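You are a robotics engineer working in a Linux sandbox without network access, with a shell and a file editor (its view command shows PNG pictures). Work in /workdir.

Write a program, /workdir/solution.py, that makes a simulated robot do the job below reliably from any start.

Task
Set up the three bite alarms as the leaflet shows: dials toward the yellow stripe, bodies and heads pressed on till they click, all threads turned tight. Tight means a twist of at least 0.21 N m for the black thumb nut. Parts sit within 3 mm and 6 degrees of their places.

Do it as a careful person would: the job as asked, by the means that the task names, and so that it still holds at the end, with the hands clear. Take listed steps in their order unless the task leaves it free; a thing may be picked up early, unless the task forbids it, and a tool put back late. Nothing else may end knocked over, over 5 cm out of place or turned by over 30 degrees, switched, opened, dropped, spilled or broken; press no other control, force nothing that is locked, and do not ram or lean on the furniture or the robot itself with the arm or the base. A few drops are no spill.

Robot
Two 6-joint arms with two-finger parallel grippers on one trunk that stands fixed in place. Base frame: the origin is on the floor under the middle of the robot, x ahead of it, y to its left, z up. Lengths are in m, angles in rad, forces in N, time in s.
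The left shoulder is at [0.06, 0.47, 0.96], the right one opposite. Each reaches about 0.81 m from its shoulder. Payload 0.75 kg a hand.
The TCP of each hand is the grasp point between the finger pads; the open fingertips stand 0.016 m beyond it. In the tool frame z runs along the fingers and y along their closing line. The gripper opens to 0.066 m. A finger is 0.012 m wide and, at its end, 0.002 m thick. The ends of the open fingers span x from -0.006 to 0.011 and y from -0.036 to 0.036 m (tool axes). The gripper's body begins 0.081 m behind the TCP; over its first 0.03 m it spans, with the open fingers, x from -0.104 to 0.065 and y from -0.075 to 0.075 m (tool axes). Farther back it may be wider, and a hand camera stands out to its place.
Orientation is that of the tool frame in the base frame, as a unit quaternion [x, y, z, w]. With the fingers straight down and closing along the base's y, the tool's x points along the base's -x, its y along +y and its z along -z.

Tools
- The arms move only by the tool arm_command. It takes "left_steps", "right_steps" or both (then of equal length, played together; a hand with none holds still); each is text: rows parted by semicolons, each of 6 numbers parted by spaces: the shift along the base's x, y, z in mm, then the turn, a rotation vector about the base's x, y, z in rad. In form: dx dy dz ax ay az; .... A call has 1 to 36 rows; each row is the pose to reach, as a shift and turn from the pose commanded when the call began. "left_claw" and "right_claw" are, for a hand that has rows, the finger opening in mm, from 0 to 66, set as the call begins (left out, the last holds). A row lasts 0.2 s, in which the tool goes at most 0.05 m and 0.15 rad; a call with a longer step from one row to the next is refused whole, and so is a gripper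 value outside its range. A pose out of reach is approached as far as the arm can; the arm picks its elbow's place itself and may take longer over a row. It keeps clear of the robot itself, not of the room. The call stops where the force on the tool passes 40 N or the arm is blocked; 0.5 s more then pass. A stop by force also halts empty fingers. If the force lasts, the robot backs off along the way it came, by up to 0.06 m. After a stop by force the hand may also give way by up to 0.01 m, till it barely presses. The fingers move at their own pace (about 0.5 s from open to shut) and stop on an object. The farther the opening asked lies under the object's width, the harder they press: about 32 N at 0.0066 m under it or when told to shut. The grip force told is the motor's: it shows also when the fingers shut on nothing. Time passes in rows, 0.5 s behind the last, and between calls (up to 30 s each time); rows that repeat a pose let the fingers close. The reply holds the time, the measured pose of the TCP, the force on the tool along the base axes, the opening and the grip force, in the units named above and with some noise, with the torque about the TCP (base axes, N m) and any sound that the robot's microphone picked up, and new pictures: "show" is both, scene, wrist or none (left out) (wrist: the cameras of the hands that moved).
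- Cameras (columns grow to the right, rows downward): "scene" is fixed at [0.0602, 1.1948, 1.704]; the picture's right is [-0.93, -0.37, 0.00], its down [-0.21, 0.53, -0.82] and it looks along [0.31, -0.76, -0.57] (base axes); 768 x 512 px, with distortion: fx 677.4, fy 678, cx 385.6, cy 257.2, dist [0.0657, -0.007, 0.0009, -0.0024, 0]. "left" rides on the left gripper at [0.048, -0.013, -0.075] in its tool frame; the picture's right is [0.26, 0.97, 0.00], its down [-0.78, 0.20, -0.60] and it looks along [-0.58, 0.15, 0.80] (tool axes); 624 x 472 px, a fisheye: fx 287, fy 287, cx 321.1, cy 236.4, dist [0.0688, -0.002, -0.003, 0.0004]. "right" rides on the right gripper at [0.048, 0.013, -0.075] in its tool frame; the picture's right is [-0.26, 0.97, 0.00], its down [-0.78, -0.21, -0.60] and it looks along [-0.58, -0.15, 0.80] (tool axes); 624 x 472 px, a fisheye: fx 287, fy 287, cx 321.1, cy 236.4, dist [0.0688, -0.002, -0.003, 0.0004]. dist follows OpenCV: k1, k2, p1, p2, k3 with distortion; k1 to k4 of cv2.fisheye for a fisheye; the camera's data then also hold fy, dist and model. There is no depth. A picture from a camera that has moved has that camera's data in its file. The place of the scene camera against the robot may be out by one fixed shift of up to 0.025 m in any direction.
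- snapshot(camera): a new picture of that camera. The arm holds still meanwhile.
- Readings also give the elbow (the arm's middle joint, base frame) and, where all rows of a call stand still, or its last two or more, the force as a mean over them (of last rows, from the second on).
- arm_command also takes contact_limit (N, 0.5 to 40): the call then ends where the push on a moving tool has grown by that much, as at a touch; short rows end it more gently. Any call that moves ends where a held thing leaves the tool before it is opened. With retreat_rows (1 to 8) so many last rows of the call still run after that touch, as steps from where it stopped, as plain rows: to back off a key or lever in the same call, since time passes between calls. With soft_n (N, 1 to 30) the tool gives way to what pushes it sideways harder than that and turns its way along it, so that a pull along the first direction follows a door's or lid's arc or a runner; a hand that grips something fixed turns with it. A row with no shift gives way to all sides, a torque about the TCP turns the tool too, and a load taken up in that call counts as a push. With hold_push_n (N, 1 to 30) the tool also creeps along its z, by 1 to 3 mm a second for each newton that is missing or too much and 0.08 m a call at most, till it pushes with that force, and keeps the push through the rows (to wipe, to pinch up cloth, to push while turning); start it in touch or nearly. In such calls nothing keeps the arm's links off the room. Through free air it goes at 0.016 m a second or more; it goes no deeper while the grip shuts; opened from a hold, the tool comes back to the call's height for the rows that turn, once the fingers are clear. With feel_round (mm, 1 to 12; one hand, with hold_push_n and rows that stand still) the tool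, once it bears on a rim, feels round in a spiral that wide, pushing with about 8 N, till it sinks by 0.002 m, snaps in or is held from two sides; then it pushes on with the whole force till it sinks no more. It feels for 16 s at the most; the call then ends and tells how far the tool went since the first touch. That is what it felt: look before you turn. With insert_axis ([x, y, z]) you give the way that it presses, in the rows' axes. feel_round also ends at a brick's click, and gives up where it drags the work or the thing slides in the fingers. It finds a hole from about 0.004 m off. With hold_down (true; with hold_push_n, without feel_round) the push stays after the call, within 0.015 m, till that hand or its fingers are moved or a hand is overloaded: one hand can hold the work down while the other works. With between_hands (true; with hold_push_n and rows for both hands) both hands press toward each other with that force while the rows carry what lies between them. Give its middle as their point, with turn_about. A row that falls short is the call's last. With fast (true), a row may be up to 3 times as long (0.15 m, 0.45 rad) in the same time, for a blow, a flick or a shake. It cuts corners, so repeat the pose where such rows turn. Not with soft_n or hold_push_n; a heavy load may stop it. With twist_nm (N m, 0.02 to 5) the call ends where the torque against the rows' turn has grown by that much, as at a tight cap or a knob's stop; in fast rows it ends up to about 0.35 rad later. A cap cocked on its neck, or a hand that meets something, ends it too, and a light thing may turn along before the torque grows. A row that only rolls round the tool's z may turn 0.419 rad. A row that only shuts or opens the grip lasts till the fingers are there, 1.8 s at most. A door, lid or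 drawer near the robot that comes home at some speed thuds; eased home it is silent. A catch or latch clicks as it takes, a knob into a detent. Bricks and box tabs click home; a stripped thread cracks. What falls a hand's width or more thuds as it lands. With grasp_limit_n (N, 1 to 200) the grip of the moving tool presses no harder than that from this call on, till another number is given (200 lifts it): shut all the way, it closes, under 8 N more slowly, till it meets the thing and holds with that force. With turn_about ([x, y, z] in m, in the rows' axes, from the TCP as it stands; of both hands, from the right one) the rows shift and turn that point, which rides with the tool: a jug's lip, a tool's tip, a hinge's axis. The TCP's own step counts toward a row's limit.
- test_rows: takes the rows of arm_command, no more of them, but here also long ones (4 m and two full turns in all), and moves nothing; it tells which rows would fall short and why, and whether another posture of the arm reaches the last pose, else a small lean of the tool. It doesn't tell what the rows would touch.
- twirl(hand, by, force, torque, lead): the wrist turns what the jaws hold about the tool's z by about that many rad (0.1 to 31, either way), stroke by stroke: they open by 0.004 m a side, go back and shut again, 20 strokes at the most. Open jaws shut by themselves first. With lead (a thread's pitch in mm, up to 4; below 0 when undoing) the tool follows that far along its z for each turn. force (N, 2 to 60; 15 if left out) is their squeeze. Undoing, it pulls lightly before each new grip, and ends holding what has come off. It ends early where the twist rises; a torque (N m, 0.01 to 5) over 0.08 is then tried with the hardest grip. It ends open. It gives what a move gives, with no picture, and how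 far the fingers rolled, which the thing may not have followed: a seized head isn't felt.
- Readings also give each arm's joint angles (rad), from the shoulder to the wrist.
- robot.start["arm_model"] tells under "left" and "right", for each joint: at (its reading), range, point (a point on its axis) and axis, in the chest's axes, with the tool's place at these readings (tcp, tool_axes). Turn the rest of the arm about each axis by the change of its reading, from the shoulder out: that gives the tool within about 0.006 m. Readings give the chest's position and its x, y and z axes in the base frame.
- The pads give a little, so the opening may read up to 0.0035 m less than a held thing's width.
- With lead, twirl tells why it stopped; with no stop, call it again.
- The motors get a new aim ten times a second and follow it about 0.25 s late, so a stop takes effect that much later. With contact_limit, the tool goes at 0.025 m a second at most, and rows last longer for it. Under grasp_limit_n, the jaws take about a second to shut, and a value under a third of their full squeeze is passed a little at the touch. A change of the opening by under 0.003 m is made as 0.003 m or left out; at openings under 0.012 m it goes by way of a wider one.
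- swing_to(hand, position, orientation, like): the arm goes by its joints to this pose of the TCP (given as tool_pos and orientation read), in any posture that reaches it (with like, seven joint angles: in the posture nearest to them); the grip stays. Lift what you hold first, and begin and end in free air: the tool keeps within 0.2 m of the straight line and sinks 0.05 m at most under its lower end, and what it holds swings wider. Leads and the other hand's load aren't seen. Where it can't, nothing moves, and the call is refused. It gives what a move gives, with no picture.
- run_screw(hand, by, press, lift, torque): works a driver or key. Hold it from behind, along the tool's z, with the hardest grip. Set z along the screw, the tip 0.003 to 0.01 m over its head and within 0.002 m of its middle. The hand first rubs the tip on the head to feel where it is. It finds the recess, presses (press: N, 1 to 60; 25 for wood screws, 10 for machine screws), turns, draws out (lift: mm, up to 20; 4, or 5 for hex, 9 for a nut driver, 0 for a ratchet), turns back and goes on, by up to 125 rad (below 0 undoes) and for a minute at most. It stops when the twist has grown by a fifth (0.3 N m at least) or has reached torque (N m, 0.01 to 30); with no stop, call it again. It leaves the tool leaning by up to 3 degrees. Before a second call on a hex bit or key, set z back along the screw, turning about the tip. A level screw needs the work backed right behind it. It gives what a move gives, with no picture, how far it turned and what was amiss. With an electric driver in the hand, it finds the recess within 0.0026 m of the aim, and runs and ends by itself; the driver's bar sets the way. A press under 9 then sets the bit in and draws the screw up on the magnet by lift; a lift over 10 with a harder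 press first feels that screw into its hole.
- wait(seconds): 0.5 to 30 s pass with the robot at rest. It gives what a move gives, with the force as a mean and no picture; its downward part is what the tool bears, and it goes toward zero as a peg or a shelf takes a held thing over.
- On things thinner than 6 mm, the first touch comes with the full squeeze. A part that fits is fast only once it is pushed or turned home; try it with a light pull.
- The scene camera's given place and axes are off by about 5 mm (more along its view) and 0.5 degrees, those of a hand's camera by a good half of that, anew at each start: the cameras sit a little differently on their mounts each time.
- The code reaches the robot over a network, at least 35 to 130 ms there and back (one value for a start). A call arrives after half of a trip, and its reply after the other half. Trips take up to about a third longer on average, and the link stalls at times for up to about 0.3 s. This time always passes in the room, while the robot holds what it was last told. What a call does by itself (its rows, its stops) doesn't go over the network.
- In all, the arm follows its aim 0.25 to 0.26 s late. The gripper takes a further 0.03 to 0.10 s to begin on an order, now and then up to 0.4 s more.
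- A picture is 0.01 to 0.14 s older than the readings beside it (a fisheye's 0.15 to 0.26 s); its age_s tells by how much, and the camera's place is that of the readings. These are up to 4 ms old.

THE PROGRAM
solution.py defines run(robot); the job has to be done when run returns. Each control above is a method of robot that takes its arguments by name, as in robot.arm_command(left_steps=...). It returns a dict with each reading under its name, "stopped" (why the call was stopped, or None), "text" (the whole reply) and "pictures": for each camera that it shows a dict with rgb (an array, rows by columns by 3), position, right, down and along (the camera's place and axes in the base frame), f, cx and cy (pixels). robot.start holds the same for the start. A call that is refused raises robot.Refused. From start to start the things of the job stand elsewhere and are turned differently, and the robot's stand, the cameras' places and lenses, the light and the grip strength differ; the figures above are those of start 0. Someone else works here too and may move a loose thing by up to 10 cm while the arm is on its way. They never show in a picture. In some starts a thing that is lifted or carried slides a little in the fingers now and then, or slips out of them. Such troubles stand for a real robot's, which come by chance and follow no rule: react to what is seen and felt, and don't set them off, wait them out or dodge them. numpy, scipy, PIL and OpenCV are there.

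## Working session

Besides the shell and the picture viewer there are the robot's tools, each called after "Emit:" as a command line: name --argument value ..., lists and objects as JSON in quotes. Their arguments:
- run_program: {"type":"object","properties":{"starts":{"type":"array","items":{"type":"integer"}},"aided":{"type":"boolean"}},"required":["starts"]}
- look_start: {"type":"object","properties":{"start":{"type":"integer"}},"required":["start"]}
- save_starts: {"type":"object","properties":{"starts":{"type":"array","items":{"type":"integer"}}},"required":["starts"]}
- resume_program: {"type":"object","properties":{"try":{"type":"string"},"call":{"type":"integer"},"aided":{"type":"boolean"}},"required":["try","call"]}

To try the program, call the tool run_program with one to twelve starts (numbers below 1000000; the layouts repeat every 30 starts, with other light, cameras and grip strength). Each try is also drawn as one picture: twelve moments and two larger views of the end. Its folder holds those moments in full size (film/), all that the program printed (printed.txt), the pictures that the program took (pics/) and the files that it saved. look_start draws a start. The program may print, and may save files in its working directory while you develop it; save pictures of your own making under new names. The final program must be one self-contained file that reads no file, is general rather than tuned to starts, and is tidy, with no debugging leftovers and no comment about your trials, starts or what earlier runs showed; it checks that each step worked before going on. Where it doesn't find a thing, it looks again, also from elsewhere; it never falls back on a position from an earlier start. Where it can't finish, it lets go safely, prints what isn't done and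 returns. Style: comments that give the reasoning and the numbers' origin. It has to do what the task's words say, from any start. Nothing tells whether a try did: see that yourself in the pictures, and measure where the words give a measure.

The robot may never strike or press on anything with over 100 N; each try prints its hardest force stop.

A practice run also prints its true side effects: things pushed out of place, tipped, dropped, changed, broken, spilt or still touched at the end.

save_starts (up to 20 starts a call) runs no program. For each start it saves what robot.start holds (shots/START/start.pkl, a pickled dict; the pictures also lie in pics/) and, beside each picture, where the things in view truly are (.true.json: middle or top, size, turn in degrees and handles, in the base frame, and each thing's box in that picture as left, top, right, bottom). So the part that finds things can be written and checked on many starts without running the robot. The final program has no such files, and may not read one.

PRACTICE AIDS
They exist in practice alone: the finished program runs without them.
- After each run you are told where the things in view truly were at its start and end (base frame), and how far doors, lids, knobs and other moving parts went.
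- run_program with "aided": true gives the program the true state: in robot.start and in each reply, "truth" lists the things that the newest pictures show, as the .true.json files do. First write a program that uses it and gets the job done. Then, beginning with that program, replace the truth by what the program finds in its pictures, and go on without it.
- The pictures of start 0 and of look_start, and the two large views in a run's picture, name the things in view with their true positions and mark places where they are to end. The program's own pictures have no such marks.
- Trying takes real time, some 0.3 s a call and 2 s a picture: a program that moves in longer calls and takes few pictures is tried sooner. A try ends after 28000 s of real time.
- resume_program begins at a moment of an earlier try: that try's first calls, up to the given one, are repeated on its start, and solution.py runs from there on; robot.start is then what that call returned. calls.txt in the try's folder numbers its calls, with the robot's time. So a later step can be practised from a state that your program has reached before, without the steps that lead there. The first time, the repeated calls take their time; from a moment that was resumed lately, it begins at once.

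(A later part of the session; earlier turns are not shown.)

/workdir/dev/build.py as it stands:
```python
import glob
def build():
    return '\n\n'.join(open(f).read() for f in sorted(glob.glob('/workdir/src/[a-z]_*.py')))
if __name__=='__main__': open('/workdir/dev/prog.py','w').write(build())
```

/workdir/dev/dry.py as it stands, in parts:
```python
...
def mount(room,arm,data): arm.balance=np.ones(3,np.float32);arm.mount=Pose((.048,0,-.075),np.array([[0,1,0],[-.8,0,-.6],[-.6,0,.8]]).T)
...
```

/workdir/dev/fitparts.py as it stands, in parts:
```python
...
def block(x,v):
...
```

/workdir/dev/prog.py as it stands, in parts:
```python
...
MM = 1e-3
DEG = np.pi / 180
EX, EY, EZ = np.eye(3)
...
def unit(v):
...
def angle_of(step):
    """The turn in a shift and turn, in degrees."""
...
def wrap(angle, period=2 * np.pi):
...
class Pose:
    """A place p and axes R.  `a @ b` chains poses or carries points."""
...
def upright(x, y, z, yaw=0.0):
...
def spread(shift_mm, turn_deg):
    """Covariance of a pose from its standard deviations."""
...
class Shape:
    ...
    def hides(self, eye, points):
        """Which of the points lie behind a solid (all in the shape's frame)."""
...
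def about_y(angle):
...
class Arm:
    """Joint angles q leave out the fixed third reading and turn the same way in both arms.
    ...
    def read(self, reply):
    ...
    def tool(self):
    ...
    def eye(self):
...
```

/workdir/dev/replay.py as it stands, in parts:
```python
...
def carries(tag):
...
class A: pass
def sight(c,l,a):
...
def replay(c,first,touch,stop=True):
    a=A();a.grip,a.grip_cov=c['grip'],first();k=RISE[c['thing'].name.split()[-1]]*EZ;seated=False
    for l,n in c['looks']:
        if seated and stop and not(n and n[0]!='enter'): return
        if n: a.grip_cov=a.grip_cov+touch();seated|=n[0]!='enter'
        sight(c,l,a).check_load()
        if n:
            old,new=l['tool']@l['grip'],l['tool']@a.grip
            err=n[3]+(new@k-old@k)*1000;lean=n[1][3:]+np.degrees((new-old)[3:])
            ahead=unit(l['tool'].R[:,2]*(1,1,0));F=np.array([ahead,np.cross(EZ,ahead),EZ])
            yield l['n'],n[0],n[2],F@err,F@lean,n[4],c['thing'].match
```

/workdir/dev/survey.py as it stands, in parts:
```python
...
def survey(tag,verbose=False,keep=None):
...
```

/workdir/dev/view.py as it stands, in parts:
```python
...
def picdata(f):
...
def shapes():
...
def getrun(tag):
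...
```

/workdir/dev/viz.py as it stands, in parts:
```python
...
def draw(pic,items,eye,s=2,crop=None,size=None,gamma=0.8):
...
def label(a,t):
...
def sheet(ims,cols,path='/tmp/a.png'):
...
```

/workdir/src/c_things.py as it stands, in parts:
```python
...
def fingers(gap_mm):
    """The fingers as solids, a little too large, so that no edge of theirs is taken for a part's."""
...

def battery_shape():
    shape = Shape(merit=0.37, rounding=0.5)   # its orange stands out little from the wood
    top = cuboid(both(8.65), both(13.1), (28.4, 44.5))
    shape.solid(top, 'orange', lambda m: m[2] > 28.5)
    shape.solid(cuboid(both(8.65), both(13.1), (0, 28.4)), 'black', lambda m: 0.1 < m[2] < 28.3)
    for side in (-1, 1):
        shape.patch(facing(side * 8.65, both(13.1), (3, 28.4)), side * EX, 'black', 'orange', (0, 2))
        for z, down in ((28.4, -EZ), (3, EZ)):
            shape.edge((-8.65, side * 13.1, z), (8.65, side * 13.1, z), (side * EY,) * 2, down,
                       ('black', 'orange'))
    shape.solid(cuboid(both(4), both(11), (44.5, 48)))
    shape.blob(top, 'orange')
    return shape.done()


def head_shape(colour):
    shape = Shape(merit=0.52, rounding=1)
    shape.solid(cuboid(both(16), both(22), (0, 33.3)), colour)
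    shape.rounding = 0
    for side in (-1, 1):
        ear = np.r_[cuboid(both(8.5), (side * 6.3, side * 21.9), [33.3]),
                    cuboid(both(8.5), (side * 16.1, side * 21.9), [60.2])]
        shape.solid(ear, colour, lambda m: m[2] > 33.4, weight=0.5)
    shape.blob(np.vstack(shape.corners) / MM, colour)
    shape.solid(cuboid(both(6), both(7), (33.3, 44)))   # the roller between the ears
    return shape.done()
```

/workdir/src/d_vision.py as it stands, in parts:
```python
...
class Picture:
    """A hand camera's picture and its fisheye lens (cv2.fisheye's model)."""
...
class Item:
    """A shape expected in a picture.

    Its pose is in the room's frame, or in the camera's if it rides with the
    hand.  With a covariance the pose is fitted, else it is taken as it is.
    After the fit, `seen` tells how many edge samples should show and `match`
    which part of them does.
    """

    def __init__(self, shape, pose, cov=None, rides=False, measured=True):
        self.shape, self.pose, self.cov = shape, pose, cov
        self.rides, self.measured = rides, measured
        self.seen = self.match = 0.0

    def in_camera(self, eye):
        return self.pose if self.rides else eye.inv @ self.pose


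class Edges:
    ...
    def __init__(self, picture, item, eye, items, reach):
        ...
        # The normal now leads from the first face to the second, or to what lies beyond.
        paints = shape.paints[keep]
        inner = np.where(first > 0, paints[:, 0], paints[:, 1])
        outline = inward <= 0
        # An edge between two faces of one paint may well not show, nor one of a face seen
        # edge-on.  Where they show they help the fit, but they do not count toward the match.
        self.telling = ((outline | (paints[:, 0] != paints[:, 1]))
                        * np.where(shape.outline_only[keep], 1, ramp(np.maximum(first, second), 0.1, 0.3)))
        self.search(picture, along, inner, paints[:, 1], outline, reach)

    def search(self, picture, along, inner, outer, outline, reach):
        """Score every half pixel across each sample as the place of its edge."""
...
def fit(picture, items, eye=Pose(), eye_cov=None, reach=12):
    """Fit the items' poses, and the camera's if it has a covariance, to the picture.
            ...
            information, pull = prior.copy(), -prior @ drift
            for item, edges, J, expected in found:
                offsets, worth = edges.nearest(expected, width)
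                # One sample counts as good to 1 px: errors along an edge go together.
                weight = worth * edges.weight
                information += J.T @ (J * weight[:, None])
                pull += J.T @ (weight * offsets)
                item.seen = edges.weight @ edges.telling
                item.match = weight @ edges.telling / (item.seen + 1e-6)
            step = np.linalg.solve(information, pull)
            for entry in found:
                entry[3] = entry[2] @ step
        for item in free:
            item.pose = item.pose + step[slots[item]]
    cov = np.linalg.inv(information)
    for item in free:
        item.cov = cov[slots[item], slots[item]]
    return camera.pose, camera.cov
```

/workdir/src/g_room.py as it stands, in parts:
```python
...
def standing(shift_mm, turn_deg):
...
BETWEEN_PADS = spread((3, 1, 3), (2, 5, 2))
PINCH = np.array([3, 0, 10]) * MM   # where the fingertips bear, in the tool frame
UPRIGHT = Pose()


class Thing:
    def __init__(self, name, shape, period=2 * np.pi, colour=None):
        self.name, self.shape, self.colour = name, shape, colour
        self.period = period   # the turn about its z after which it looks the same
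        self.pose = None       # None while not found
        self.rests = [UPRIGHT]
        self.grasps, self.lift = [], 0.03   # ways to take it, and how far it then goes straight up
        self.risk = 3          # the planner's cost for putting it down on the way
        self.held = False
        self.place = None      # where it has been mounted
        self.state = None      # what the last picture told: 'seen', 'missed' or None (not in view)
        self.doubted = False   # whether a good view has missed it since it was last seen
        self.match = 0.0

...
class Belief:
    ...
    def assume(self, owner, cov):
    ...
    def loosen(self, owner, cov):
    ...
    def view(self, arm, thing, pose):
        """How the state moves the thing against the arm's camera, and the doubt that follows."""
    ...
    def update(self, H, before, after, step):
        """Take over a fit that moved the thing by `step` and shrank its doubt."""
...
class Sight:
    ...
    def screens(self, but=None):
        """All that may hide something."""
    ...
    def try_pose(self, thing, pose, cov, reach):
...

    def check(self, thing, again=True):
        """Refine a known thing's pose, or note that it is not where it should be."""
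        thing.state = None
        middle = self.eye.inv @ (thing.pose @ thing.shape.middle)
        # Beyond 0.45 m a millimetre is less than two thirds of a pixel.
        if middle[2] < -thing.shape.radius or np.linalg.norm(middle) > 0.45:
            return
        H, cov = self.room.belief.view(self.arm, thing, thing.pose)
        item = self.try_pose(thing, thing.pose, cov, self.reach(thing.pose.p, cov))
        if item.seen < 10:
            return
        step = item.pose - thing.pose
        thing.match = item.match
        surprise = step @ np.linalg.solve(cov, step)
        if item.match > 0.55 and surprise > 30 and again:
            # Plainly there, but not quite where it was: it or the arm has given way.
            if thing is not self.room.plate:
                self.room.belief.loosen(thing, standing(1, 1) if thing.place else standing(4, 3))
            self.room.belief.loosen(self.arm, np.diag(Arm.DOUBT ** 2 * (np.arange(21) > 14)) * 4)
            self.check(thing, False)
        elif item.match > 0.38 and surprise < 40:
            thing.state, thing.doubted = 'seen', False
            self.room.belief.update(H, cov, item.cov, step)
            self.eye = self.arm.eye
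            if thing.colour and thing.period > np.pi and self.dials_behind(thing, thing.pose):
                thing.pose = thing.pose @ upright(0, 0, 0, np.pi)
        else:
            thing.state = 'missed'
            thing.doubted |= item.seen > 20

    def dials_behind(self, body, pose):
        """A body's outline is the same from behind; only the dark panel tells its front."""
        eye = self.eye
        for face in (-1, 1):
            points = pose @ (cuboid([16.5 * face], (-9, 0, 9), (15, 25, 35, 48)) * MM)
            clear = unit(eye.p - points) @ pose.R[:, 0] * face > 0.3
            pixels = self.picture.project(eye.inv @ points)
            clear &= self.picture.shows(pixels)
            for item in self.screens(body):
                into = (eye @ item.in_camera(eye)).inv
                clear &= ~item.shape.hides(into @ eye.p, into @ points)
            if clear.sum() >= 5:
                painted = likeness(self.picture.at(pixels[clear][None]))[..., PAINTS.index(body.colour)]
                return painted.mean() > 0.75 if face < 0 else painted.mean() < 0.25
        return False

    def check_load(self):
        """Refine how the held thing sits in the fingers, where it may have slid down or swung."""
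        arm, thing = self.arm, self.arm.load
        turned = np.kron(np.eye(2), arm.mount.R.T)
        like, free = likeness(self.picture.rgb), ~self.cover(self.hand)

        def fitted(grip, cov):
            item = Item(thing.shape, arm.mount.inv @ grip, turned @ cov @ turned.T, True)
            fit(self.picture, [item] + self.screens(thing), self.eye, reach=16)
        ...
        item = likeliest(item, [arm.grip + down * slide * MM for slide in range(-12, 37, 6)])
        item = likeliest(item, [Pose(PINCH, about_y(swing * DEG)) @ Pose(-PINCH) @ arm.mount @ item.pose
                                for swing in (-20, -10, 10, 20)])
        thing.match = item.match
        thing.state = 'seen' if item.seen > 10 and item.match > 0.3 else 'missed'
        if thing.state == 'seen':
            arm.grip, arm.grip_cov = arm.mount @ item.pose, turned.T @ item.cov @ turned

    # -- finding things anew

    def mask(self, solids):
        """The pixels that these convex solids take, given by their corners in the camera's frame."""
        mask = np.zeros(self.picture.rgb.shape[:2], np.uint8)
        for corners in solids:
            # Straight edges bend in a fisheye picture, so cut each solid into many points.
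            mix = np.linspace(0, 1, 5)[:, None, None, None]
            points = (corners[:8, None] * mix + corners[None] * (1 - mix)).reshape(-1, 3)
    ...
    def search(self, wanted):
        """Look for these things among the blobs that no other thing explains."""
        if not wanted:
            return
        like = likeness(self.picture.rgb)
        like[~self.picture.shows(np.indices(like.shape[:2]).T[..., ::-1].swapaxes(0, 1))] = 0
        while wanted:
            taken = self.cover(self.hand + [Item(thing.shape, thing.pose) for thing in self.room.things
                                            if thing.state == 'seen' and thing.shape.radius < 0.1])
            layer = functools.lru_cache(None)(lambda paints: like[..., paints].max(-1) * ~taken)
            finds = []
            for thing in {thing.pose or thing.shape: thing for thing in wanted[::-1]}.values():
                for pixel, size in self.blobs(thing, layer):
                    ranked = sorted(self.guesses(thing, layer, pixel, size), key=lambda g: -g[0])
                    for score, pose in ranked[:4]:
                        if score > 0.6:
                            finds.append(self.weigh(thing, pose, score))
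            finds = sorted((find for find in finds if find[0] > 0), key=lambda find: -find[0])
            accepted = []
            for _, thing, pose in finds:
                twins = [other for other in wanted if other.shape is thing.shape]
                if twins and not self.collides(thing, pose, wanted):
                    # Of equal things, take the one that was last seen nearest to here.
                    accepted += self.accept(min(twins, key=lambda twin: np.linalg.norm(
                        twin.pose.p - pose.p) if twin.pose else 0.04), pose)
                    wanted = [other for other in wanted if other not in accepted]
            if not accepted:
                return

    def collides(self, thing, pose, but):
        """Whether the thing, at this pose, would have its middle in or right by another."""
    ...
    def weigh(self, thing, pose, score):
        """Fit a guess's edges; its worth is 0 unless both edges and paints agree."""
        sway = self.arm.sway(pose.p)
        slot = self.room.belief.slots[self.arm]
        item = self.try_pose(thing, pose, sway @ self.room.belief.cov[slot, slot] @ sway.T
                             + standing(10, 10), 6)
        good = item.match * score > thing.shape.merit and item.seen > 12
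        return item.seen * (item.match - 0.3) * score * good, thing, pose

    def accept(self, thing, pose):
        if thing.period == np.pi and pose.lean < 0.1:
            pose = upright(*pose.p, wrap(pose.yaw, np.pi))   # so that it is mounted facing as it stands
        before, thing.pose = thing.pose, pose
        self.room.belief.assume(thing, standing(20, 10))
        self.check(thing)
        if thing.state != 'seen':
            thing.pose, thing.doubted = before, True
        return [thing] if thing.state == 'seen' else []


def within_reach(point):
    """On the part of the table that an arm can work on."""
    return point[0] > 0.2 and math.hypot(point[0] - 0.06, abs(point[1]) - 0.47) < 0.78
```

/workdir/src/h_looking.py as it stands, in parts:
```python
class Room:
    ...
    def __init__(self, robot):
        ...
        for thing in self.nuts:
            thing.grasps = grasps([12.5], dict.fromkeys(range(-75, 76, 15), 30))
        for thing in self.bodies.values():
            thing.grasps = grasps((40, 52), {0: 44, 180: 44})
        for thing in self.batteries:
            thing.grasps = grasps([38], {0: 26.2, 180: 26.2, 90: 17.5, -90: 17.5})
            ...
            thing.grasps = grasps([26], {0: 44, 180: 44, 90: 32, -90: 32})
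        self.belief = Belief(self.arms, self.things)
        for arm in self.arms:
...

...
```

View /tmp/a.png

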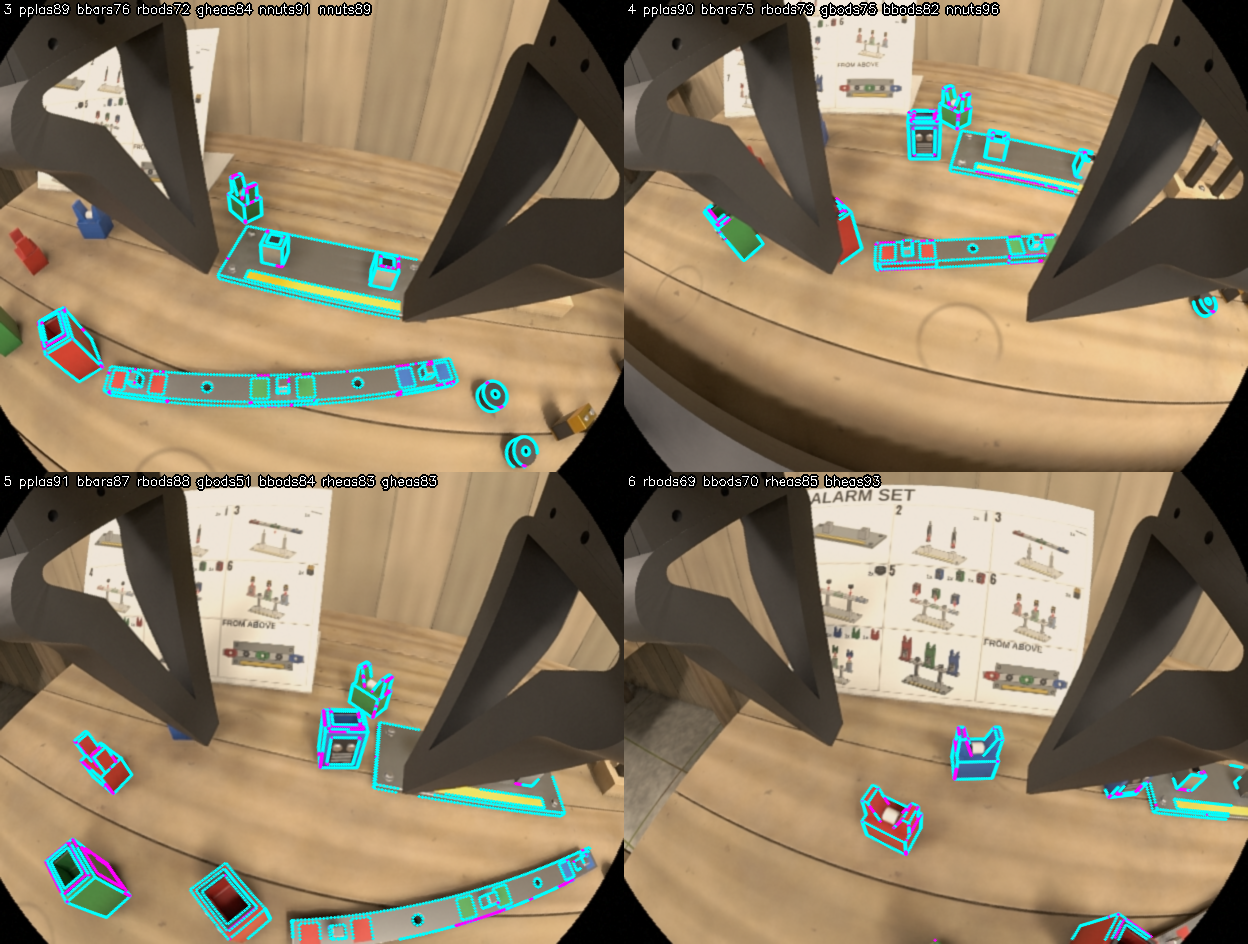

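```bash
cd /workdir; export OMP_NUM_THREADS=1; python - <<'E'
p='/workdir/src/g_room.py';s=open(p).read()
old=s[s.index("    def check(self, thing, again=True):"):s.index("    def dials_behind")]
new='''    def check(self, thing, again=True):
        """Refine a known thing's pose, or note that it is not where it should be."""
        belief, thing.state = self.room.belief, None
        middle = self.eye.inv @ (thing.pose @ thing.shape.middle)
        # Beyond 0.45 m a millimetre is less than two thirds of a pixel.
        if middle[2] < -thing.shape.radius or np.linalg.norm(middle) > 0.45:
            return
        H, cov = belief.view(self.arm, thing, thing.pose)
        reach = self.reach(thing.pose.p, cov)
        item = first = self.try_pose(thing, thing.pose, cov, reach)
        if item.seen < 10:
            return
        if again and not thing.place and (thing.sightings < 3 or reach > 10 or item.match < 0.6):
            item = self.second_opinion(thing, item, cov)
        step = item.pose - thing.pose
        thing.match = item.match
        surprise = step @ np.linalg.solve(cov, step)
        if item.match > 0.55 and surprise > 30 and again:
            # Plainly there, but not quite where it was: it or the arm has given way.
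            if item is not first:
                thing.pose, thing.sightings = upright(*item.pose.p[:2], thing.pose.p[2], item.pose.yaw), 0
            belief.loosen(thing, standing(1, 1) if thing.place else standing(4, 3))
            belief.loosen(self.arm, np.diag(Arm.DOUBT ** 2 * (np.arange(21) > 14)) * 4)
            self.check(thing, False)
        elif item.match > 0.45 and surprise < 40:
            thing.state, thing.doubted = 'seen', False
            thing.sightings += item.seen > 20
            belief.update(H, cov, item.cov, step)
            self.eye = self.arm.eye
            if thing.colour and thing.period > np.pi and self.dials_behind(thing, thing.pose):
                thing.pose = thing.pose @ upright(0, 0, 0, np.pi)
        else:
            thing.state = 'missed'
            thing.doubted |= item.seen > 20

    def second_opinion(self, thing, item, cov):
        """A fit can lock on a pose that only looks alike; take another if it matches clearly better."""
        rivals = [self.try_pose(thing, thing.pose @ other, cov + standing(3, 5), 8) for other in thing.lookalikes]
        best = max(rivals, key=lambda rival: rival.match * (rival.seen > 0.7 * item.seen), default=item)
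        return self.try_pose(thing, best.pose, cov, 6) if best.match > item.match + 0.06 else item

'''
s=s.replace(old,new)
s=s.replace('''        self.rests = [UPRIGHT]
''','''        self.rests = [UPRIGHT]
        self.lookalikes = []   # shifts and turns after which many of its edges still fit
        self.sightings = 0
''')
old=s[s.index("            accepted = []\n"):s.index("            if not accepted:")]
new='''            accepted = []
            for _, thing, pose in finds:
                twins = [other for other in wanted if other.shape is thing.shape]
                if twins and not self.collides(thing, pose, wanted) and not any(
                        other.shape.hides(other.pose.inv @ self.eye.p, other.pose.inv @ beyond(self.eye.p, pose, thing))
                        for other in accepted):
                    # Of equal things, take the one that was last seen nearest to here.
                    accepted += self.accept(min(twins, key=lambda twin: np.linalg.norm(
                        twin.pose.p - pose.p) if twin.pose else 0.04), pose)
                    wanted = [other for other in wanted if other not in accepted]
'''
new='''            accepted, spent = [], []
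            for _, thing, pose, blob in finds:
                twins = [other for other in wanted if other.shape is thing.shape]
                # One blob shows one thing; what else it holds is left for the next round.
                if twins and blob not in spent and not self.collides(thing, pose, wanted):
                    # Of equal things, take the one that was last seen nearest to here.
                    twin = min(twins, key=lambda twin: np.linalg.norm(twin.pose.p - pose.p) if twin.pose else 0.04)
                    if self.accept(twin, pose):
                        accepted, spent = accepted + [twin], spent + [blob]
                        wanted = [other for other in wanted if other is not twin]
'''
s=s.replace(old,new)
s=s.replace("finds.append(self.weigh(thing, pose, score))","finds.append((self.weigh(thing, pose, score), thing, pose, tuple(pixel)))")
s=s.replace("* score * good, thing, pose","* score * good")
old=s[s.index("    def accept(self"):s.index("def within_reach")]
new='''    def accept(self, thing, pose):
        if thing.shape.radius < 0.1 and pose.lean < 0.1:
            # Of two ways round that look alike, take the one that faces the robot.
            pose = upright(*pose.p, wrap(pose.yaw, np.pi))
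        before, thing.pose, thing.sightings = thing.pose, pose, 0
        self.room.belief.assume(thing, standing(20, 10))
        self.check(thing)
        if thing.state != 'seen':
            thing.pose, thing.doubted = before, True
        return thing.state == 'seen'


'''
s=s.replace(old,new)
# a far thing just accepted may be unseen for lack of edges: it still takes its pixels
open(p,'w').write(s)
p='/workdir/src/h_looking.py';s=open(p).read()
s=s.replace('''        self.belief = Belief''','''        for thing in (self.plate, self.bar):
            thing.lookalikes = [Pose(slide * MM * EY) for slide in (-36, -24, -12, 12, 24, 36)]
        for thing in [*self.bodies.values(), *self.heads.values(), *self.batteries]:
            thing.lookalikes = [upright(0, 0, 0, -np.pi / 2), upright(0, 0, 0, np.pi / 2)][:1 + (thing.period > np.pi)]
        self.belief = Belief''')
open(p,'w').write(s)
E
python dev/build.py; (python dev/survey.py 020_start{0..4} & python dev/survey.py 020_start{5..9}; wait) | sort
```

```text
020_start0 21 looks 12s plate [1. 2.] 0 | ?bar [0. 2.] 0 | ?blue body [-1.  2.] 0
020_start1 17 looks 11s plate [ 3. -0.] -0 | ?battery [ 2. -1.] -1 | ?battery [2. 0.] -1
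020_start2 17 looks 12s plate [7. 1.] -0 | green body [8. 4.] -0 | blue body [8. 2.] -0 | red head [9. 4.] -0 | green head [8. 2.] 0 | blue head [9. 3.] -0 | post [8. 1.] -3 | battery [8. 1.] -1 | battery [8. 1.] -0
020_start3 18 looks 12s plate [-0. -5.] -0 | battery [ 3. -7.] 89
020_start4 18 looks 12s plate [-1.  5.] 0 | ?bar [-1.  4.] 1
020_start5 20 looks 14s plate [ 0. -4.] -0 | ?bar [-0. -4.] -0 | ?battery [ 3. -6.] -0
020_start6 15 looks 16s plate [-5.  1.] -0
020_start7 17 looks 11s plate [ 4. -2.] -0
020_start8 17 looks 10s plate [-1. -1.] -0
020_start9 18 looks 14s plate [ 2. -1.] 0
```

```bash
cd /workdir; export OMP_NUM_THREADS=1; cat > dev/sv.py <<'E'
"""sv.py RUN:n[:crop] ... overlays of the replayed survey"""
import sys;sys.path.insert(0,'/workdir/dev')
from survey import *
R=shapes();ims=[];K={}
for a in sys.argv[1:]:
    tag,n,*crop=a.split(':');run,log,PM=getrun(tag)
    if tag not in K: K[tag]={};survey(tag,len(sys.argv)<0,K[tag])
    l=K[tag][min(K[tag],key=lambda k:abs(k-int(n)))];pic=Picture(picdata(PM[l['n']]),l['balance'])
    items=[Item(t.shape,p) for t,(_,p,held,_,_) in zip(R.things,l['things']) if p and not held]+[Item(fingers(round(l['gap']/MM)),l['mount'].inv,None,True,False)]
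    if l['block']: items.append(Item(R.block.shape,l['block'],measured=False))
    k=dict(s=1,crop=(0,0,624,472)) if not crop else dict(s=4,crop=tuple(w-int(v)+d for v,d,w in zip(crop[0].split(',')*2,(-78,-59,78,59),(624,472)*2)))
    ims.append(label(draw(pic,items,l['eye'],**k),'%d %s'%(l['n'],' '.join('%s%s%.0f'%(t[0][0]+t[0].split()[-1][:3],t[3][0],t[4]*100) for t in l['things'] if t[3] and t[1]))))
sheet(ims,min(len(ims),2 if len(ims)==4 else 3))
E
python dev/survey.py -v 020_start3 020_start4 020_start1 | grep -E "start|bbat|barm"
```

```text
  9 r pplas90 bbars75 bbods88 pposs67 bbats56 nnuts91
  10 r bbars77 pposs73 bbats50 nnuts94
  11 r pplas87 bbars79 pposs61 pposs79 bbats57 bbats58 nnuts92
  12 r bbats62 bbats69 bbats57 nnuts92
020_start3 18 looks 12s plate [-0. -5.] -0 | battery [ 3. -7.] 89
  9 r pplas90 bbars76 gheas90 pposs74 bbats52 nnuts93 nnuts91
  10 r bbars67 pposs69 bbats52 nnuts93 nnuts95
  11 r pplas87 bbars77 pposs81 pposs84 bbats55 bbats49 nnuts92 nnuts90
  12 r bbats54 bbats58 nnuts86
  14 l pplas78 bbarm32 gheas66 bheas78
  15 l pplas74 bbarm39 gheas73 bheas84
  16 l pplas78 bbarm36 gheas70 bheas82
020_start4 18 looks 12s plate [-1.  5.] 0 | ?bar [-1.  4.] 1
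  9 r pplas85 bbars69 bbods80 pposs82 bbats54 bbats58 nnuts86 nnuts81
  10 r bbars74 pposs78 bbats61 bbats52 nnuts87 nnuts88
  11 r pplas88 bbars74 pposs77 pposs79 bbats52 bbats65 nnuts93 nnuts86
  12 r bbatm35 bbatm40 bbats63 nnuts68
020_start1 17 looks 12s plate [ 3. -0.] -0 | ?battery [ 2. -1.] -1 | ?battery [2. 0.] -1
```

```bash
cd /workdir; export OMP_NUM_THREADS=1; python dev/sv.py 020_start3:12 020_start4:15 020_start1:12 020_start3:11 >/dev/null
```

```text
(no output)
```

View /tmp/a.png

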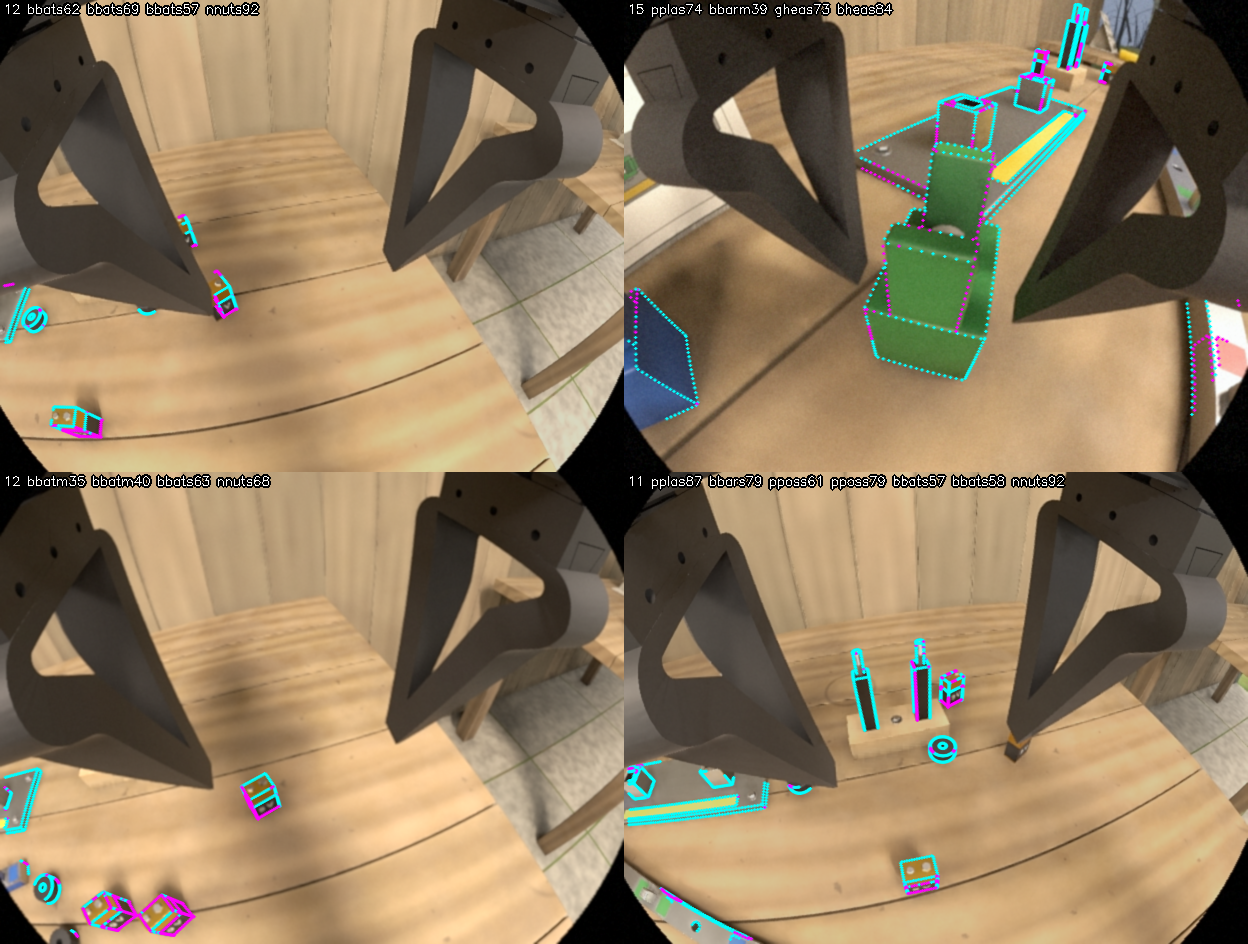

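```bash
cd /workdir; awk '$1>=74 && $1<=102' runs/020_start3/notes.txt | cut -c1-150; echo; awk '$1>=60 && $1<=76' runs/020_start8/notes.txt | cut -c1-150; python dev/view.py 020_start8 68 69 71 72 73 74
```

```text
 74   SLID [ 0.1 -0.5 -0.8  0.5  4.3  0.3] gap 15.1 seen 0.74
 75 STOP stopped in row 10 (left hand): the held thing left the tool; the commanded pose is now the measured one
 77 PRINT left post: the post slipped out of the fingers
 77 take post right 0 20 85 [ 610. -225.    6.]
 85   took gap 15.1 [ 1.3  0.2  1.4 -0.3 -0.3 -0.1] m0.84
 89   put [330.  -0.   0.] [ 2.1 -1.7 -0.1 -0.  -0.1  1.3] seen 0.90
 89 take post left -90 30 85 [332.  -2.  -0.]
 94   SLID [10.5  0.7 29.2 -0.1  1.7  0.8] gap 6.3 seen 0.95
 94   took gap 6.3 [13.2  1.4 29.1 -0.1  2.3  0.8] m0.95
 95   SLID [-0.5  0.2  0.7  0.5  4.7 -2.3] gap 6.3 seen 0.87
 96   SLID [-2.2  0.7  2.  -0.4  6.3 -3.6] gap 6.3 seen 0.86
 98   MOVED post [511.5   2.2   0. ] [103.4 117.8   6.    0.   -0.   51. ] 0.92
 98   enter [ 0.4  1.7 30.3  0.2 -0.6 -0.1] F [-4.1  2.8  8.3] m0.91 base seen 0.66 TRUE [ 4.  1. 32.] err [-4.  0. -2.] t10
 99   SLID [-6.2  1.8  5.   1.  10.4 -1.5] gap 6.3 seen 0.82
 99   enter [-12.   -0.3  31.2  -0.6  10.1   0.9] F [ 1.6 -2.2 10.4] m0.82 base seen 0.64 TRUE [ 4. -0. 32.] err [-5.  0. -2.] t8
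100   enter [-2.4 -3.3 20.3 -0.1 -0.  -0.6] F [ 0.7 -1.2  1.7] m0.74 base seen 0.63 TRUE [ 4. -1. 23.] err [-6. -2. -3.] t20
101   doubt post 0.00
101   SLID [ -9.9   2.4  -9.5   1.3 -10.9  -1.1] gap 6.1 seen 0.82
101   seat [13.9 -1.9  5.  -1.6 -9.3 -1.2] F [-4.5  3.8  4.3] m0.82 base seen 0.69 TRUE [11.  2. -5.] err [-7. -2.  9.] t30
101 PRINT left post: the post does not go home
102   SLID [-9.4  2.  -8.7  0.7  1.5  0.3] gap 6.1 seen 0.73

 60   seat [ 5.7 -1.3  0.6 -0.6 -3.8  0.5] F [-6.9 -8.6 10.7] m0.93 base seen 0.75 TRUE [-1.  0.  0.] err [ 3. -1.  0.] t1
 60 PRINT right post: the post does not go home
 62 STOP stopped in row 4 (right hand): the force on the tool passed its limit at 40 N (the readings are from after the stop); the commanded pose is n
 64   SLID [-1.9 -0.5  3.2  0.7 -2.3 -1.4] gap 15.2 seen 0.93
 65 STOP stopped in row 3 (right hand): the force on the tool passed its limit at 40 N (the readings are from after the stop); the commanded pose is n
 67 PRINT right post: the post slipped out of the fingers
 68 take post right 0 55 85 [592. -20.   0.]
 72   SLID [-7.5 -0.5 -5.2  1.  -0.7  1.4] gap 15.2 seen 0.86
 72   took gap 15.2 [-5.   0.4 -5.2  1.  -0.5  1.4] m0.86
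 74   SLID [ 0.6  0.1  0.7 -1.5  5.5  1.8] gap 15.2 seen 0.78
 74   enter [-7.1  1.  21.5  1.9  5.7 -0.4] F [2.6 2.2 5.1] m0.78 base seen 0.61 TRUE [-1. -1. 22.] err [ 0. -0. -1.] t1
 75   enter [ 3.4 -0.  30.8 -0.7 -1.  -1.3] F [0.6 1.9 8.7] m0.71 base None 0.61 TRUE [ 2.  1. 32.] err [ 0. -0. -1.] t5
 76   enter [ 1.  -0.7 30.9 -0.5 -0.4  1.6] F [2.9 4.9 7.3] m0.83 base None 0.61 TRUE [ 0. -1. 32.] err [ 1.  1. -1.] t4
```

View /tmp/a.png

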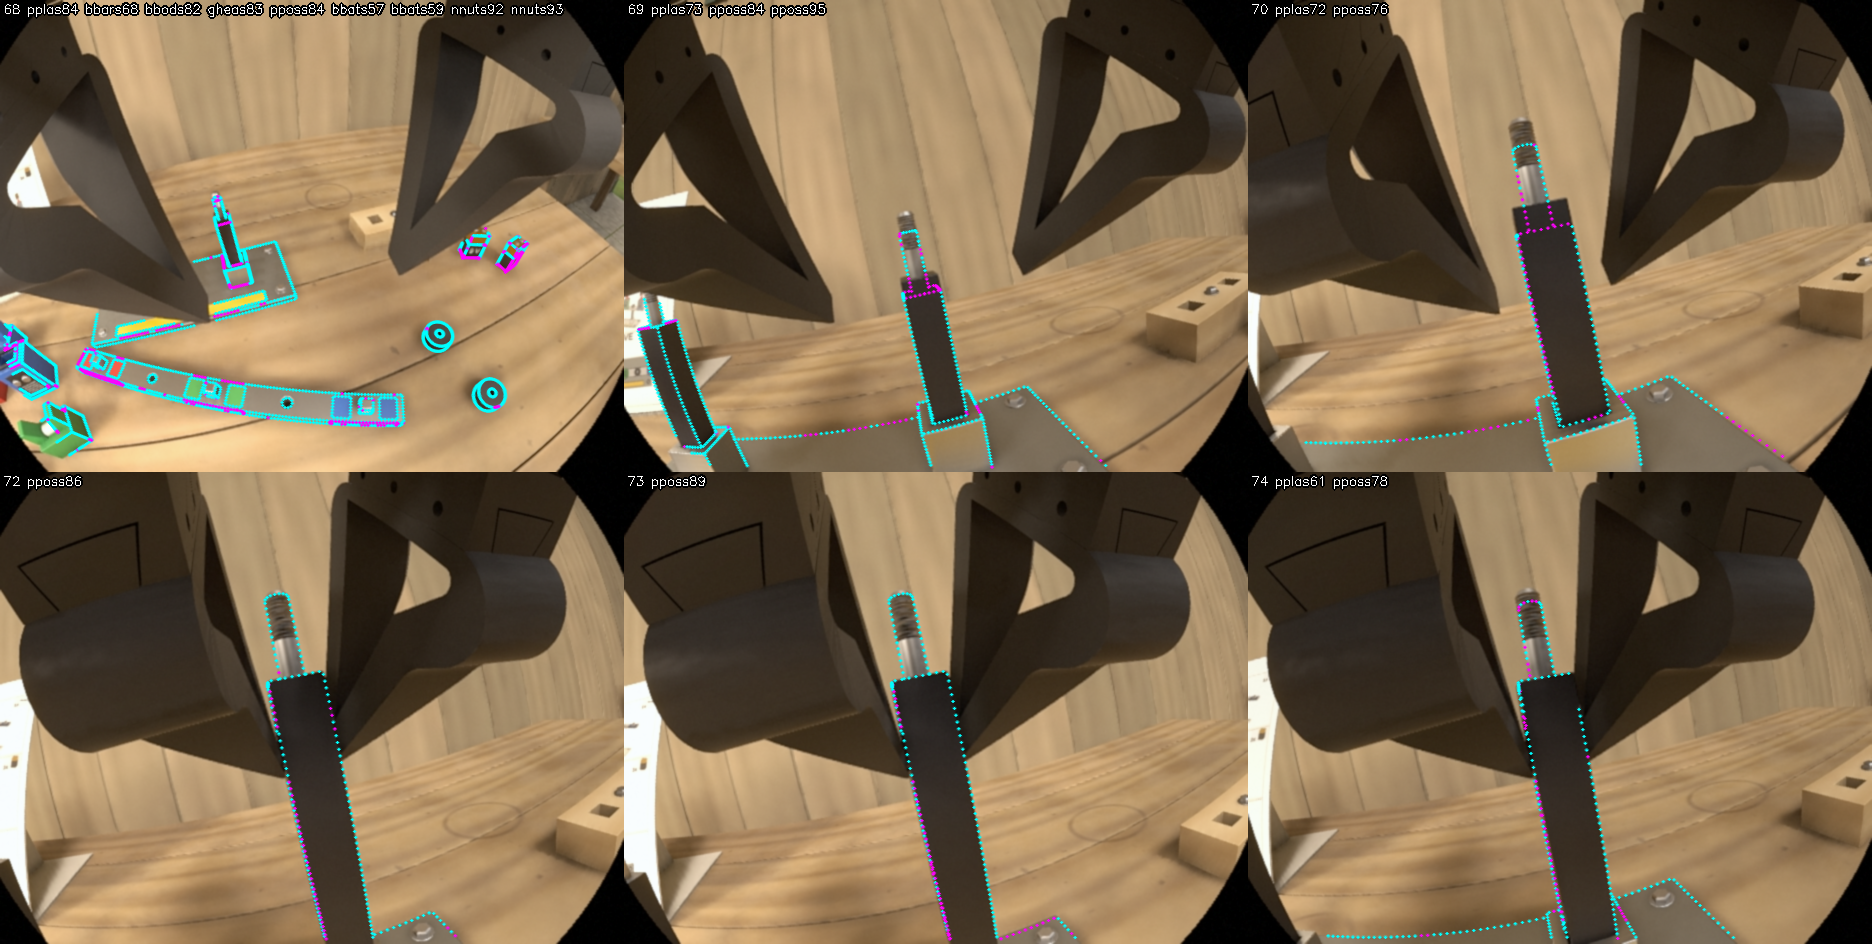

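```bash
cd /workdir; export OMP_NUM_THREADS=1; python - <<'E'
p='/workdir/src/d_vision.py';s=open(p).read()
s=s.replace('''                item.match = weight @ edges.telling / (item.seen + 1e-6)
''','''                item.match = weight @ edges.telling / (item.seen + 1e-6)
                item.rungs = (weight @ edges.rung) / (edges.weight @ edges.rung + 1)
''')
s=s.replace('''        self.search(picture, along, inner''','''        self.rung = self.telling * (shape.along[keep, 2] == 0)
        self.search(picture, along, inner''')
s=s.replace("        self.seen = self.match = 0.0\n\n    def in_camera","        self.seen = self.match = self.rungs = 0.0\n\n    def in_camera")
s=s.replace("""    After the fit, `seen` tells how many edge samples should show and `match`
    which part of them does.""","""    After the fit, `seen` tells how many edge samples should show, `match`
    which part of them does, and `rungs` that part of the level edges alone.""")
open(p,'w').write(s)
p='/workdir/src/g_room.py';s=open(p).read()
old=s[s.index("    def check_load(self):"):s.index("    # -- finding things anew")]
new='''    def check_load(self, free):
        """Refine how the held thing sits in the fingers.  In free air it may have slid far or swung."""
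        arm, thing = self.arm, self.arm.load
        turned = np.kron(np.eye(2), arm.mount.R.T)

        def fitted(grip, cov, reach):
            item = Item(thing.shape, arm.mount.inv @ grip, turned @ cov @ turned.T, True)
            fit(self.picture, [item] + self.screens(thing), self.eye, reach=reach)
            return item

        def worth(item):
            # Upright edges fit anywhere along a slide, so the level ones count apart.
            return (item.match + item.rungs) / 2 * (item.seen > 10)

        item = fitted(arm.grip, arm.grip_cov, 10)
        if free or item.match < 0.8 * thing.match:
            down = unit(-arm.tool.R[2] * (1, 0, 1))
            best = max((fitted(arm.grip + down * slide * MM, BETWEEN_PADS, 12) for slide in range(-12, 43, 6)),
                       key=worth)
            best = max((fitted(Pose(PINCH, about_y(swing * DEG)) @ Pose(-PINCH) @ arm.mount @ best.pose,
                               BETWEEN_PADS, 12) for swing in (0, -20, -10, 10, 20)),
                       key=lambda rival: worth(rival) - PAR[1] * angle_of(rival.pose - item.pose))
            if worth(best) > worth(item) + PAR[0]:
                item = best
        thing.match = item.match
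        thing.state = 'seen' if item.seen > 10 and item.match > 0.3 else 'missed'
        if thing.state == 'seen':
            arm.grip, arm.grip_cov = arm.mount @ item.pose, turned.T @ item.cov @ turned

'''
s=s.replace(old,new).replace("UPRIGHT = Pose()","UPRIGHT = Pose()\nPAR=[.08,.004]")
open(p,'w').write(s)
p='/workdir/src/c_things.py';s=open(p).read()
a=s.index("def battery_shape");b=s.index("def head_shape")
s=s[:a]+s[a:b].replace("'black'","'dull'")+s[b:]
open(p,'w').write(s)
E
sed -i 's/sight(c,l,a).check_load()/sight(c,l,a).check_load(False)/' dev/replay.py
cat > dev/loadtest.py <<'E'
"""Pretend slides on logged free-air pictures.  loadtest.py KIND"""
import sys;sys.path.insert(0,'/workdir/dev')
from replay import *
def cases(kind,tags):
    for tag in tags:
        for c in carries(tag):
            if kind not in c['thing'].name: continue
            a=A();a.grip,a.grip_cov=c['grip'],spread(2,3);c['thing'].match=0
            for l,n in c['looks'][:3]:
                if n or l['gap']<c['grasp'].width-.004: break
                sight(c,l,a).check_load(False)
                d=a.grip-c['grip']
                if np.linalg.norm(d[:3])<.005 and angle_of(d)<4: yield c,l,a.grip,a.grip_cov,c['thing'].match
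def run(C,slides=(0,5,10,20,32),show=False):
    rng=np.random.default_rng(0)
    for s in slides:
        E=[];bad=[]
        for c,l,grip,cov,m in C:
            a=A();down=unit(-l['tool'].R[2]*(1,0,1));t=c['thing']
            a.grip=Pose(PINCH,about_y(rng.normal()*3*DEG*(s>0)))@Pose(-PINCH)@grip+-down*s*MM;a.grip_cov=cov+spread(.5,1);t.match=m
            sight(c,l,a).check_load(True);d=(l['tool']@a.grip)-(l['tool']@grip);E.append([np.linalg.norm(d[:2])*1000,abs(d[2])*1000,angle_of(d)])
            if max(E[-1][:2])>3.5: bad.append('%s:%d(%.0f %.0f)'%(c['tag'][-1],l['n'],*E[-1][:2]))
        E=np.array(E);print('  slide',s,'n',len(E),'med',np.median(E,0),'p90',np.percentile(E,90,axis=0),'bad',len(bad),*bad[:6*show])
if __name__=='__main__':
    for kind in sys.argv[1:]:
        C=list(cases(kind,['020_start%d'%i for i in range(10)]));C=C[::max(1,len(C)//24)];print(kind,'match',np.percentile([c[4] for c in C],[0,50,100])*100);run(C,show=True)
E
python dev/build.py; (python dev/loadtest.py post nut bar > /tmp/l1.txt & python dev/loadtest.py body battery head > /tmp/l2.txt; wait); cat /tmp/l1.txt /tmp/l2.txt
```

```text
post match [61.9 83.1 92.5]
  slide 0 n 29 med [0.1 0.  0.2] p90 [0.7 0.4 2.1] bad 1 6:56(4 7)
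  slide 5 n 29 med [0.2 0.1 0.7] p90 [3.3 9.  2.4] bad 6 0:40(5 1) 3:48(2 14) 3:69(3 8) 4:27(3 14) 4:37(3 7) 8:39(4 15)
  slide 10 n 29 med [0.5 0.2 1.8] p90 [4.9 8.4 3.9] bad 7 0:30(5 13) 0:40(4 8) 4:27(9 2) 6:56(5 9) 6:119(7 7) 7:38(4 7)
  slide 20 n 29 med [0.2 0.2 1.1] p90 [ 4.4 13.3  3. ] bad 8 0:30(0 13) 0:40(5 1) 3:69(0 14) 4:27(5 14) 5:20(7 2) 5:31(3 7)
  slide 32 n 29 med [0.6 0.3 1.2] p90 [4.6 4.8 3.6] bad 9 0:40(5 1) 4:27(9 2) 4:37(2 5) 6:109(3 6) 7:28(5 0) 7:38(5 2)
nut match [77.6 84.5 93.2]
  slide 0 n 13 med [0.1 0.  0.4] p90 [0.3 0.2 1.2] bad 0
  slide 5 n 13 med [0.5 0.6 0.5] p90 [1.2 0.8 1.9] bad 0
  slide 10 n 13 med [0.2 0.1 0.6] p90 [0.3 0.1 1.9] bad 0
  slide 20 n 13 med [0.1 0.1 1. ] p90 [1.9 0.7 2.2] bad 0
  slide 32 n 13 med [0.2 0.1 1. ] p90 [1.5 0.7 2.1] bad 0
bar match [67.1 68.3 69.5]
  slide 0 n 2 med [0.  0.  0.2] p90 [0.  0.  0.3] bad 0
  slide 5 n 2 med [0.  0.  0.2] p90 [0.  0.  0.3] bad 0
  slide 10 n 2 med [0.  0.  0.2] p90 [0.  0.  0.3] bad 0
  slide 20 n 2 med [0.1 0.  0.3] p90 [0.1 0.1 0.6] bad 0
  slide 32 n 2 med [0.  0.  0.2] p90 [0.  0.  0.3] bad 0
body match [72.7 83.7 87.9]
  slide 0 n 16 med [0.  0.  0.1] p90 [0.2 0.1 0.2] bad 0
  slide 5 n 16 med [0.1 0.1 0.2] p90 [0.3 0.4 0.5] bad 0
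  slide 10 n 16 med [0.  0.  0.1] p90 [0.3 0.2 0.6] bad 0
  slide 20 n 16 med [0.  0.  0.1] p90 [0.3 0.2 0.6] bad 0
  slide 32 n 16 med [0.1 0.  0.2] p90 [0.3 0.2 0.6] bad 0
battery match [73.6 82.2 89.7]
  slide 0 n 12 med [0.  0.  0.1] p90 [0.1 0.1 0.2] bad 0
  slide 5 n 12 med [0.1 0.  0.1] p90 [0.3 0.1 0.5] bad 0
  slide 10 n 12 med [0.1 0.  0.1] p90 [0.1 0.1 0.5] bad 0
  slide 20 n 12 med [0.1 0.  0.2] p90 [0.1 0.1 0.6] bad 0
  slide 32 n 12 med [0.1 0.  0.1] p90 [0.2 0.1 0.5] bad 0
head match [61.5 75.  87.1]
  slide 0 n 36 med [0.  0.  0.1] p90 [0.2 0.1 0.3] bad 0
  slide 5 n 36 med [0.1 0.  0.2] p90 [0.5 0.2 1.5] bad 0
  slide 10 n 36 med [0.1 0.  0.1] p90 [0.3 0.2 1.4] bad 0
  slide 20 n 36 med [0.1 0.  0.2] p90 [0.5 0.2 1.5] bad 0
  slide 32 n 36 med [0.1 0.  0.2] p90 [0.5 0.2 1.5] bad 0
```

```bash
cd /workdir; export OMP_NUM_THREADS=1; cat > /tmp/t9.py <<'E'
import sys;sys.path.insert(0,'/workdir/dev')
from loadtest import *
ims=[]
for w in sys.argv[1:]:
    s,n=w.split(':')
    for c,l,grip,cov,m in cases('post',['020_start'+s]):
        if l['n']==int(n):
            pic=Picture(picdata(c['PM'][l['n']]),l['balance'])
            items=[Item(c['thing'].shape,l['mount'].inv@grip,None,True),Item(fingers(round(l['gap']/MM)),l['mount'].inv,None,True,False)]
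            ims.append(label(draw(pic,items,l['eye'],s=2,crop=(222,0,402,440)),w))
sheet(ims,len(ims))
E
python /tmp/t9.py 0:30 4:27 6:56 0:40 3:69
```

```text
(no output)
```

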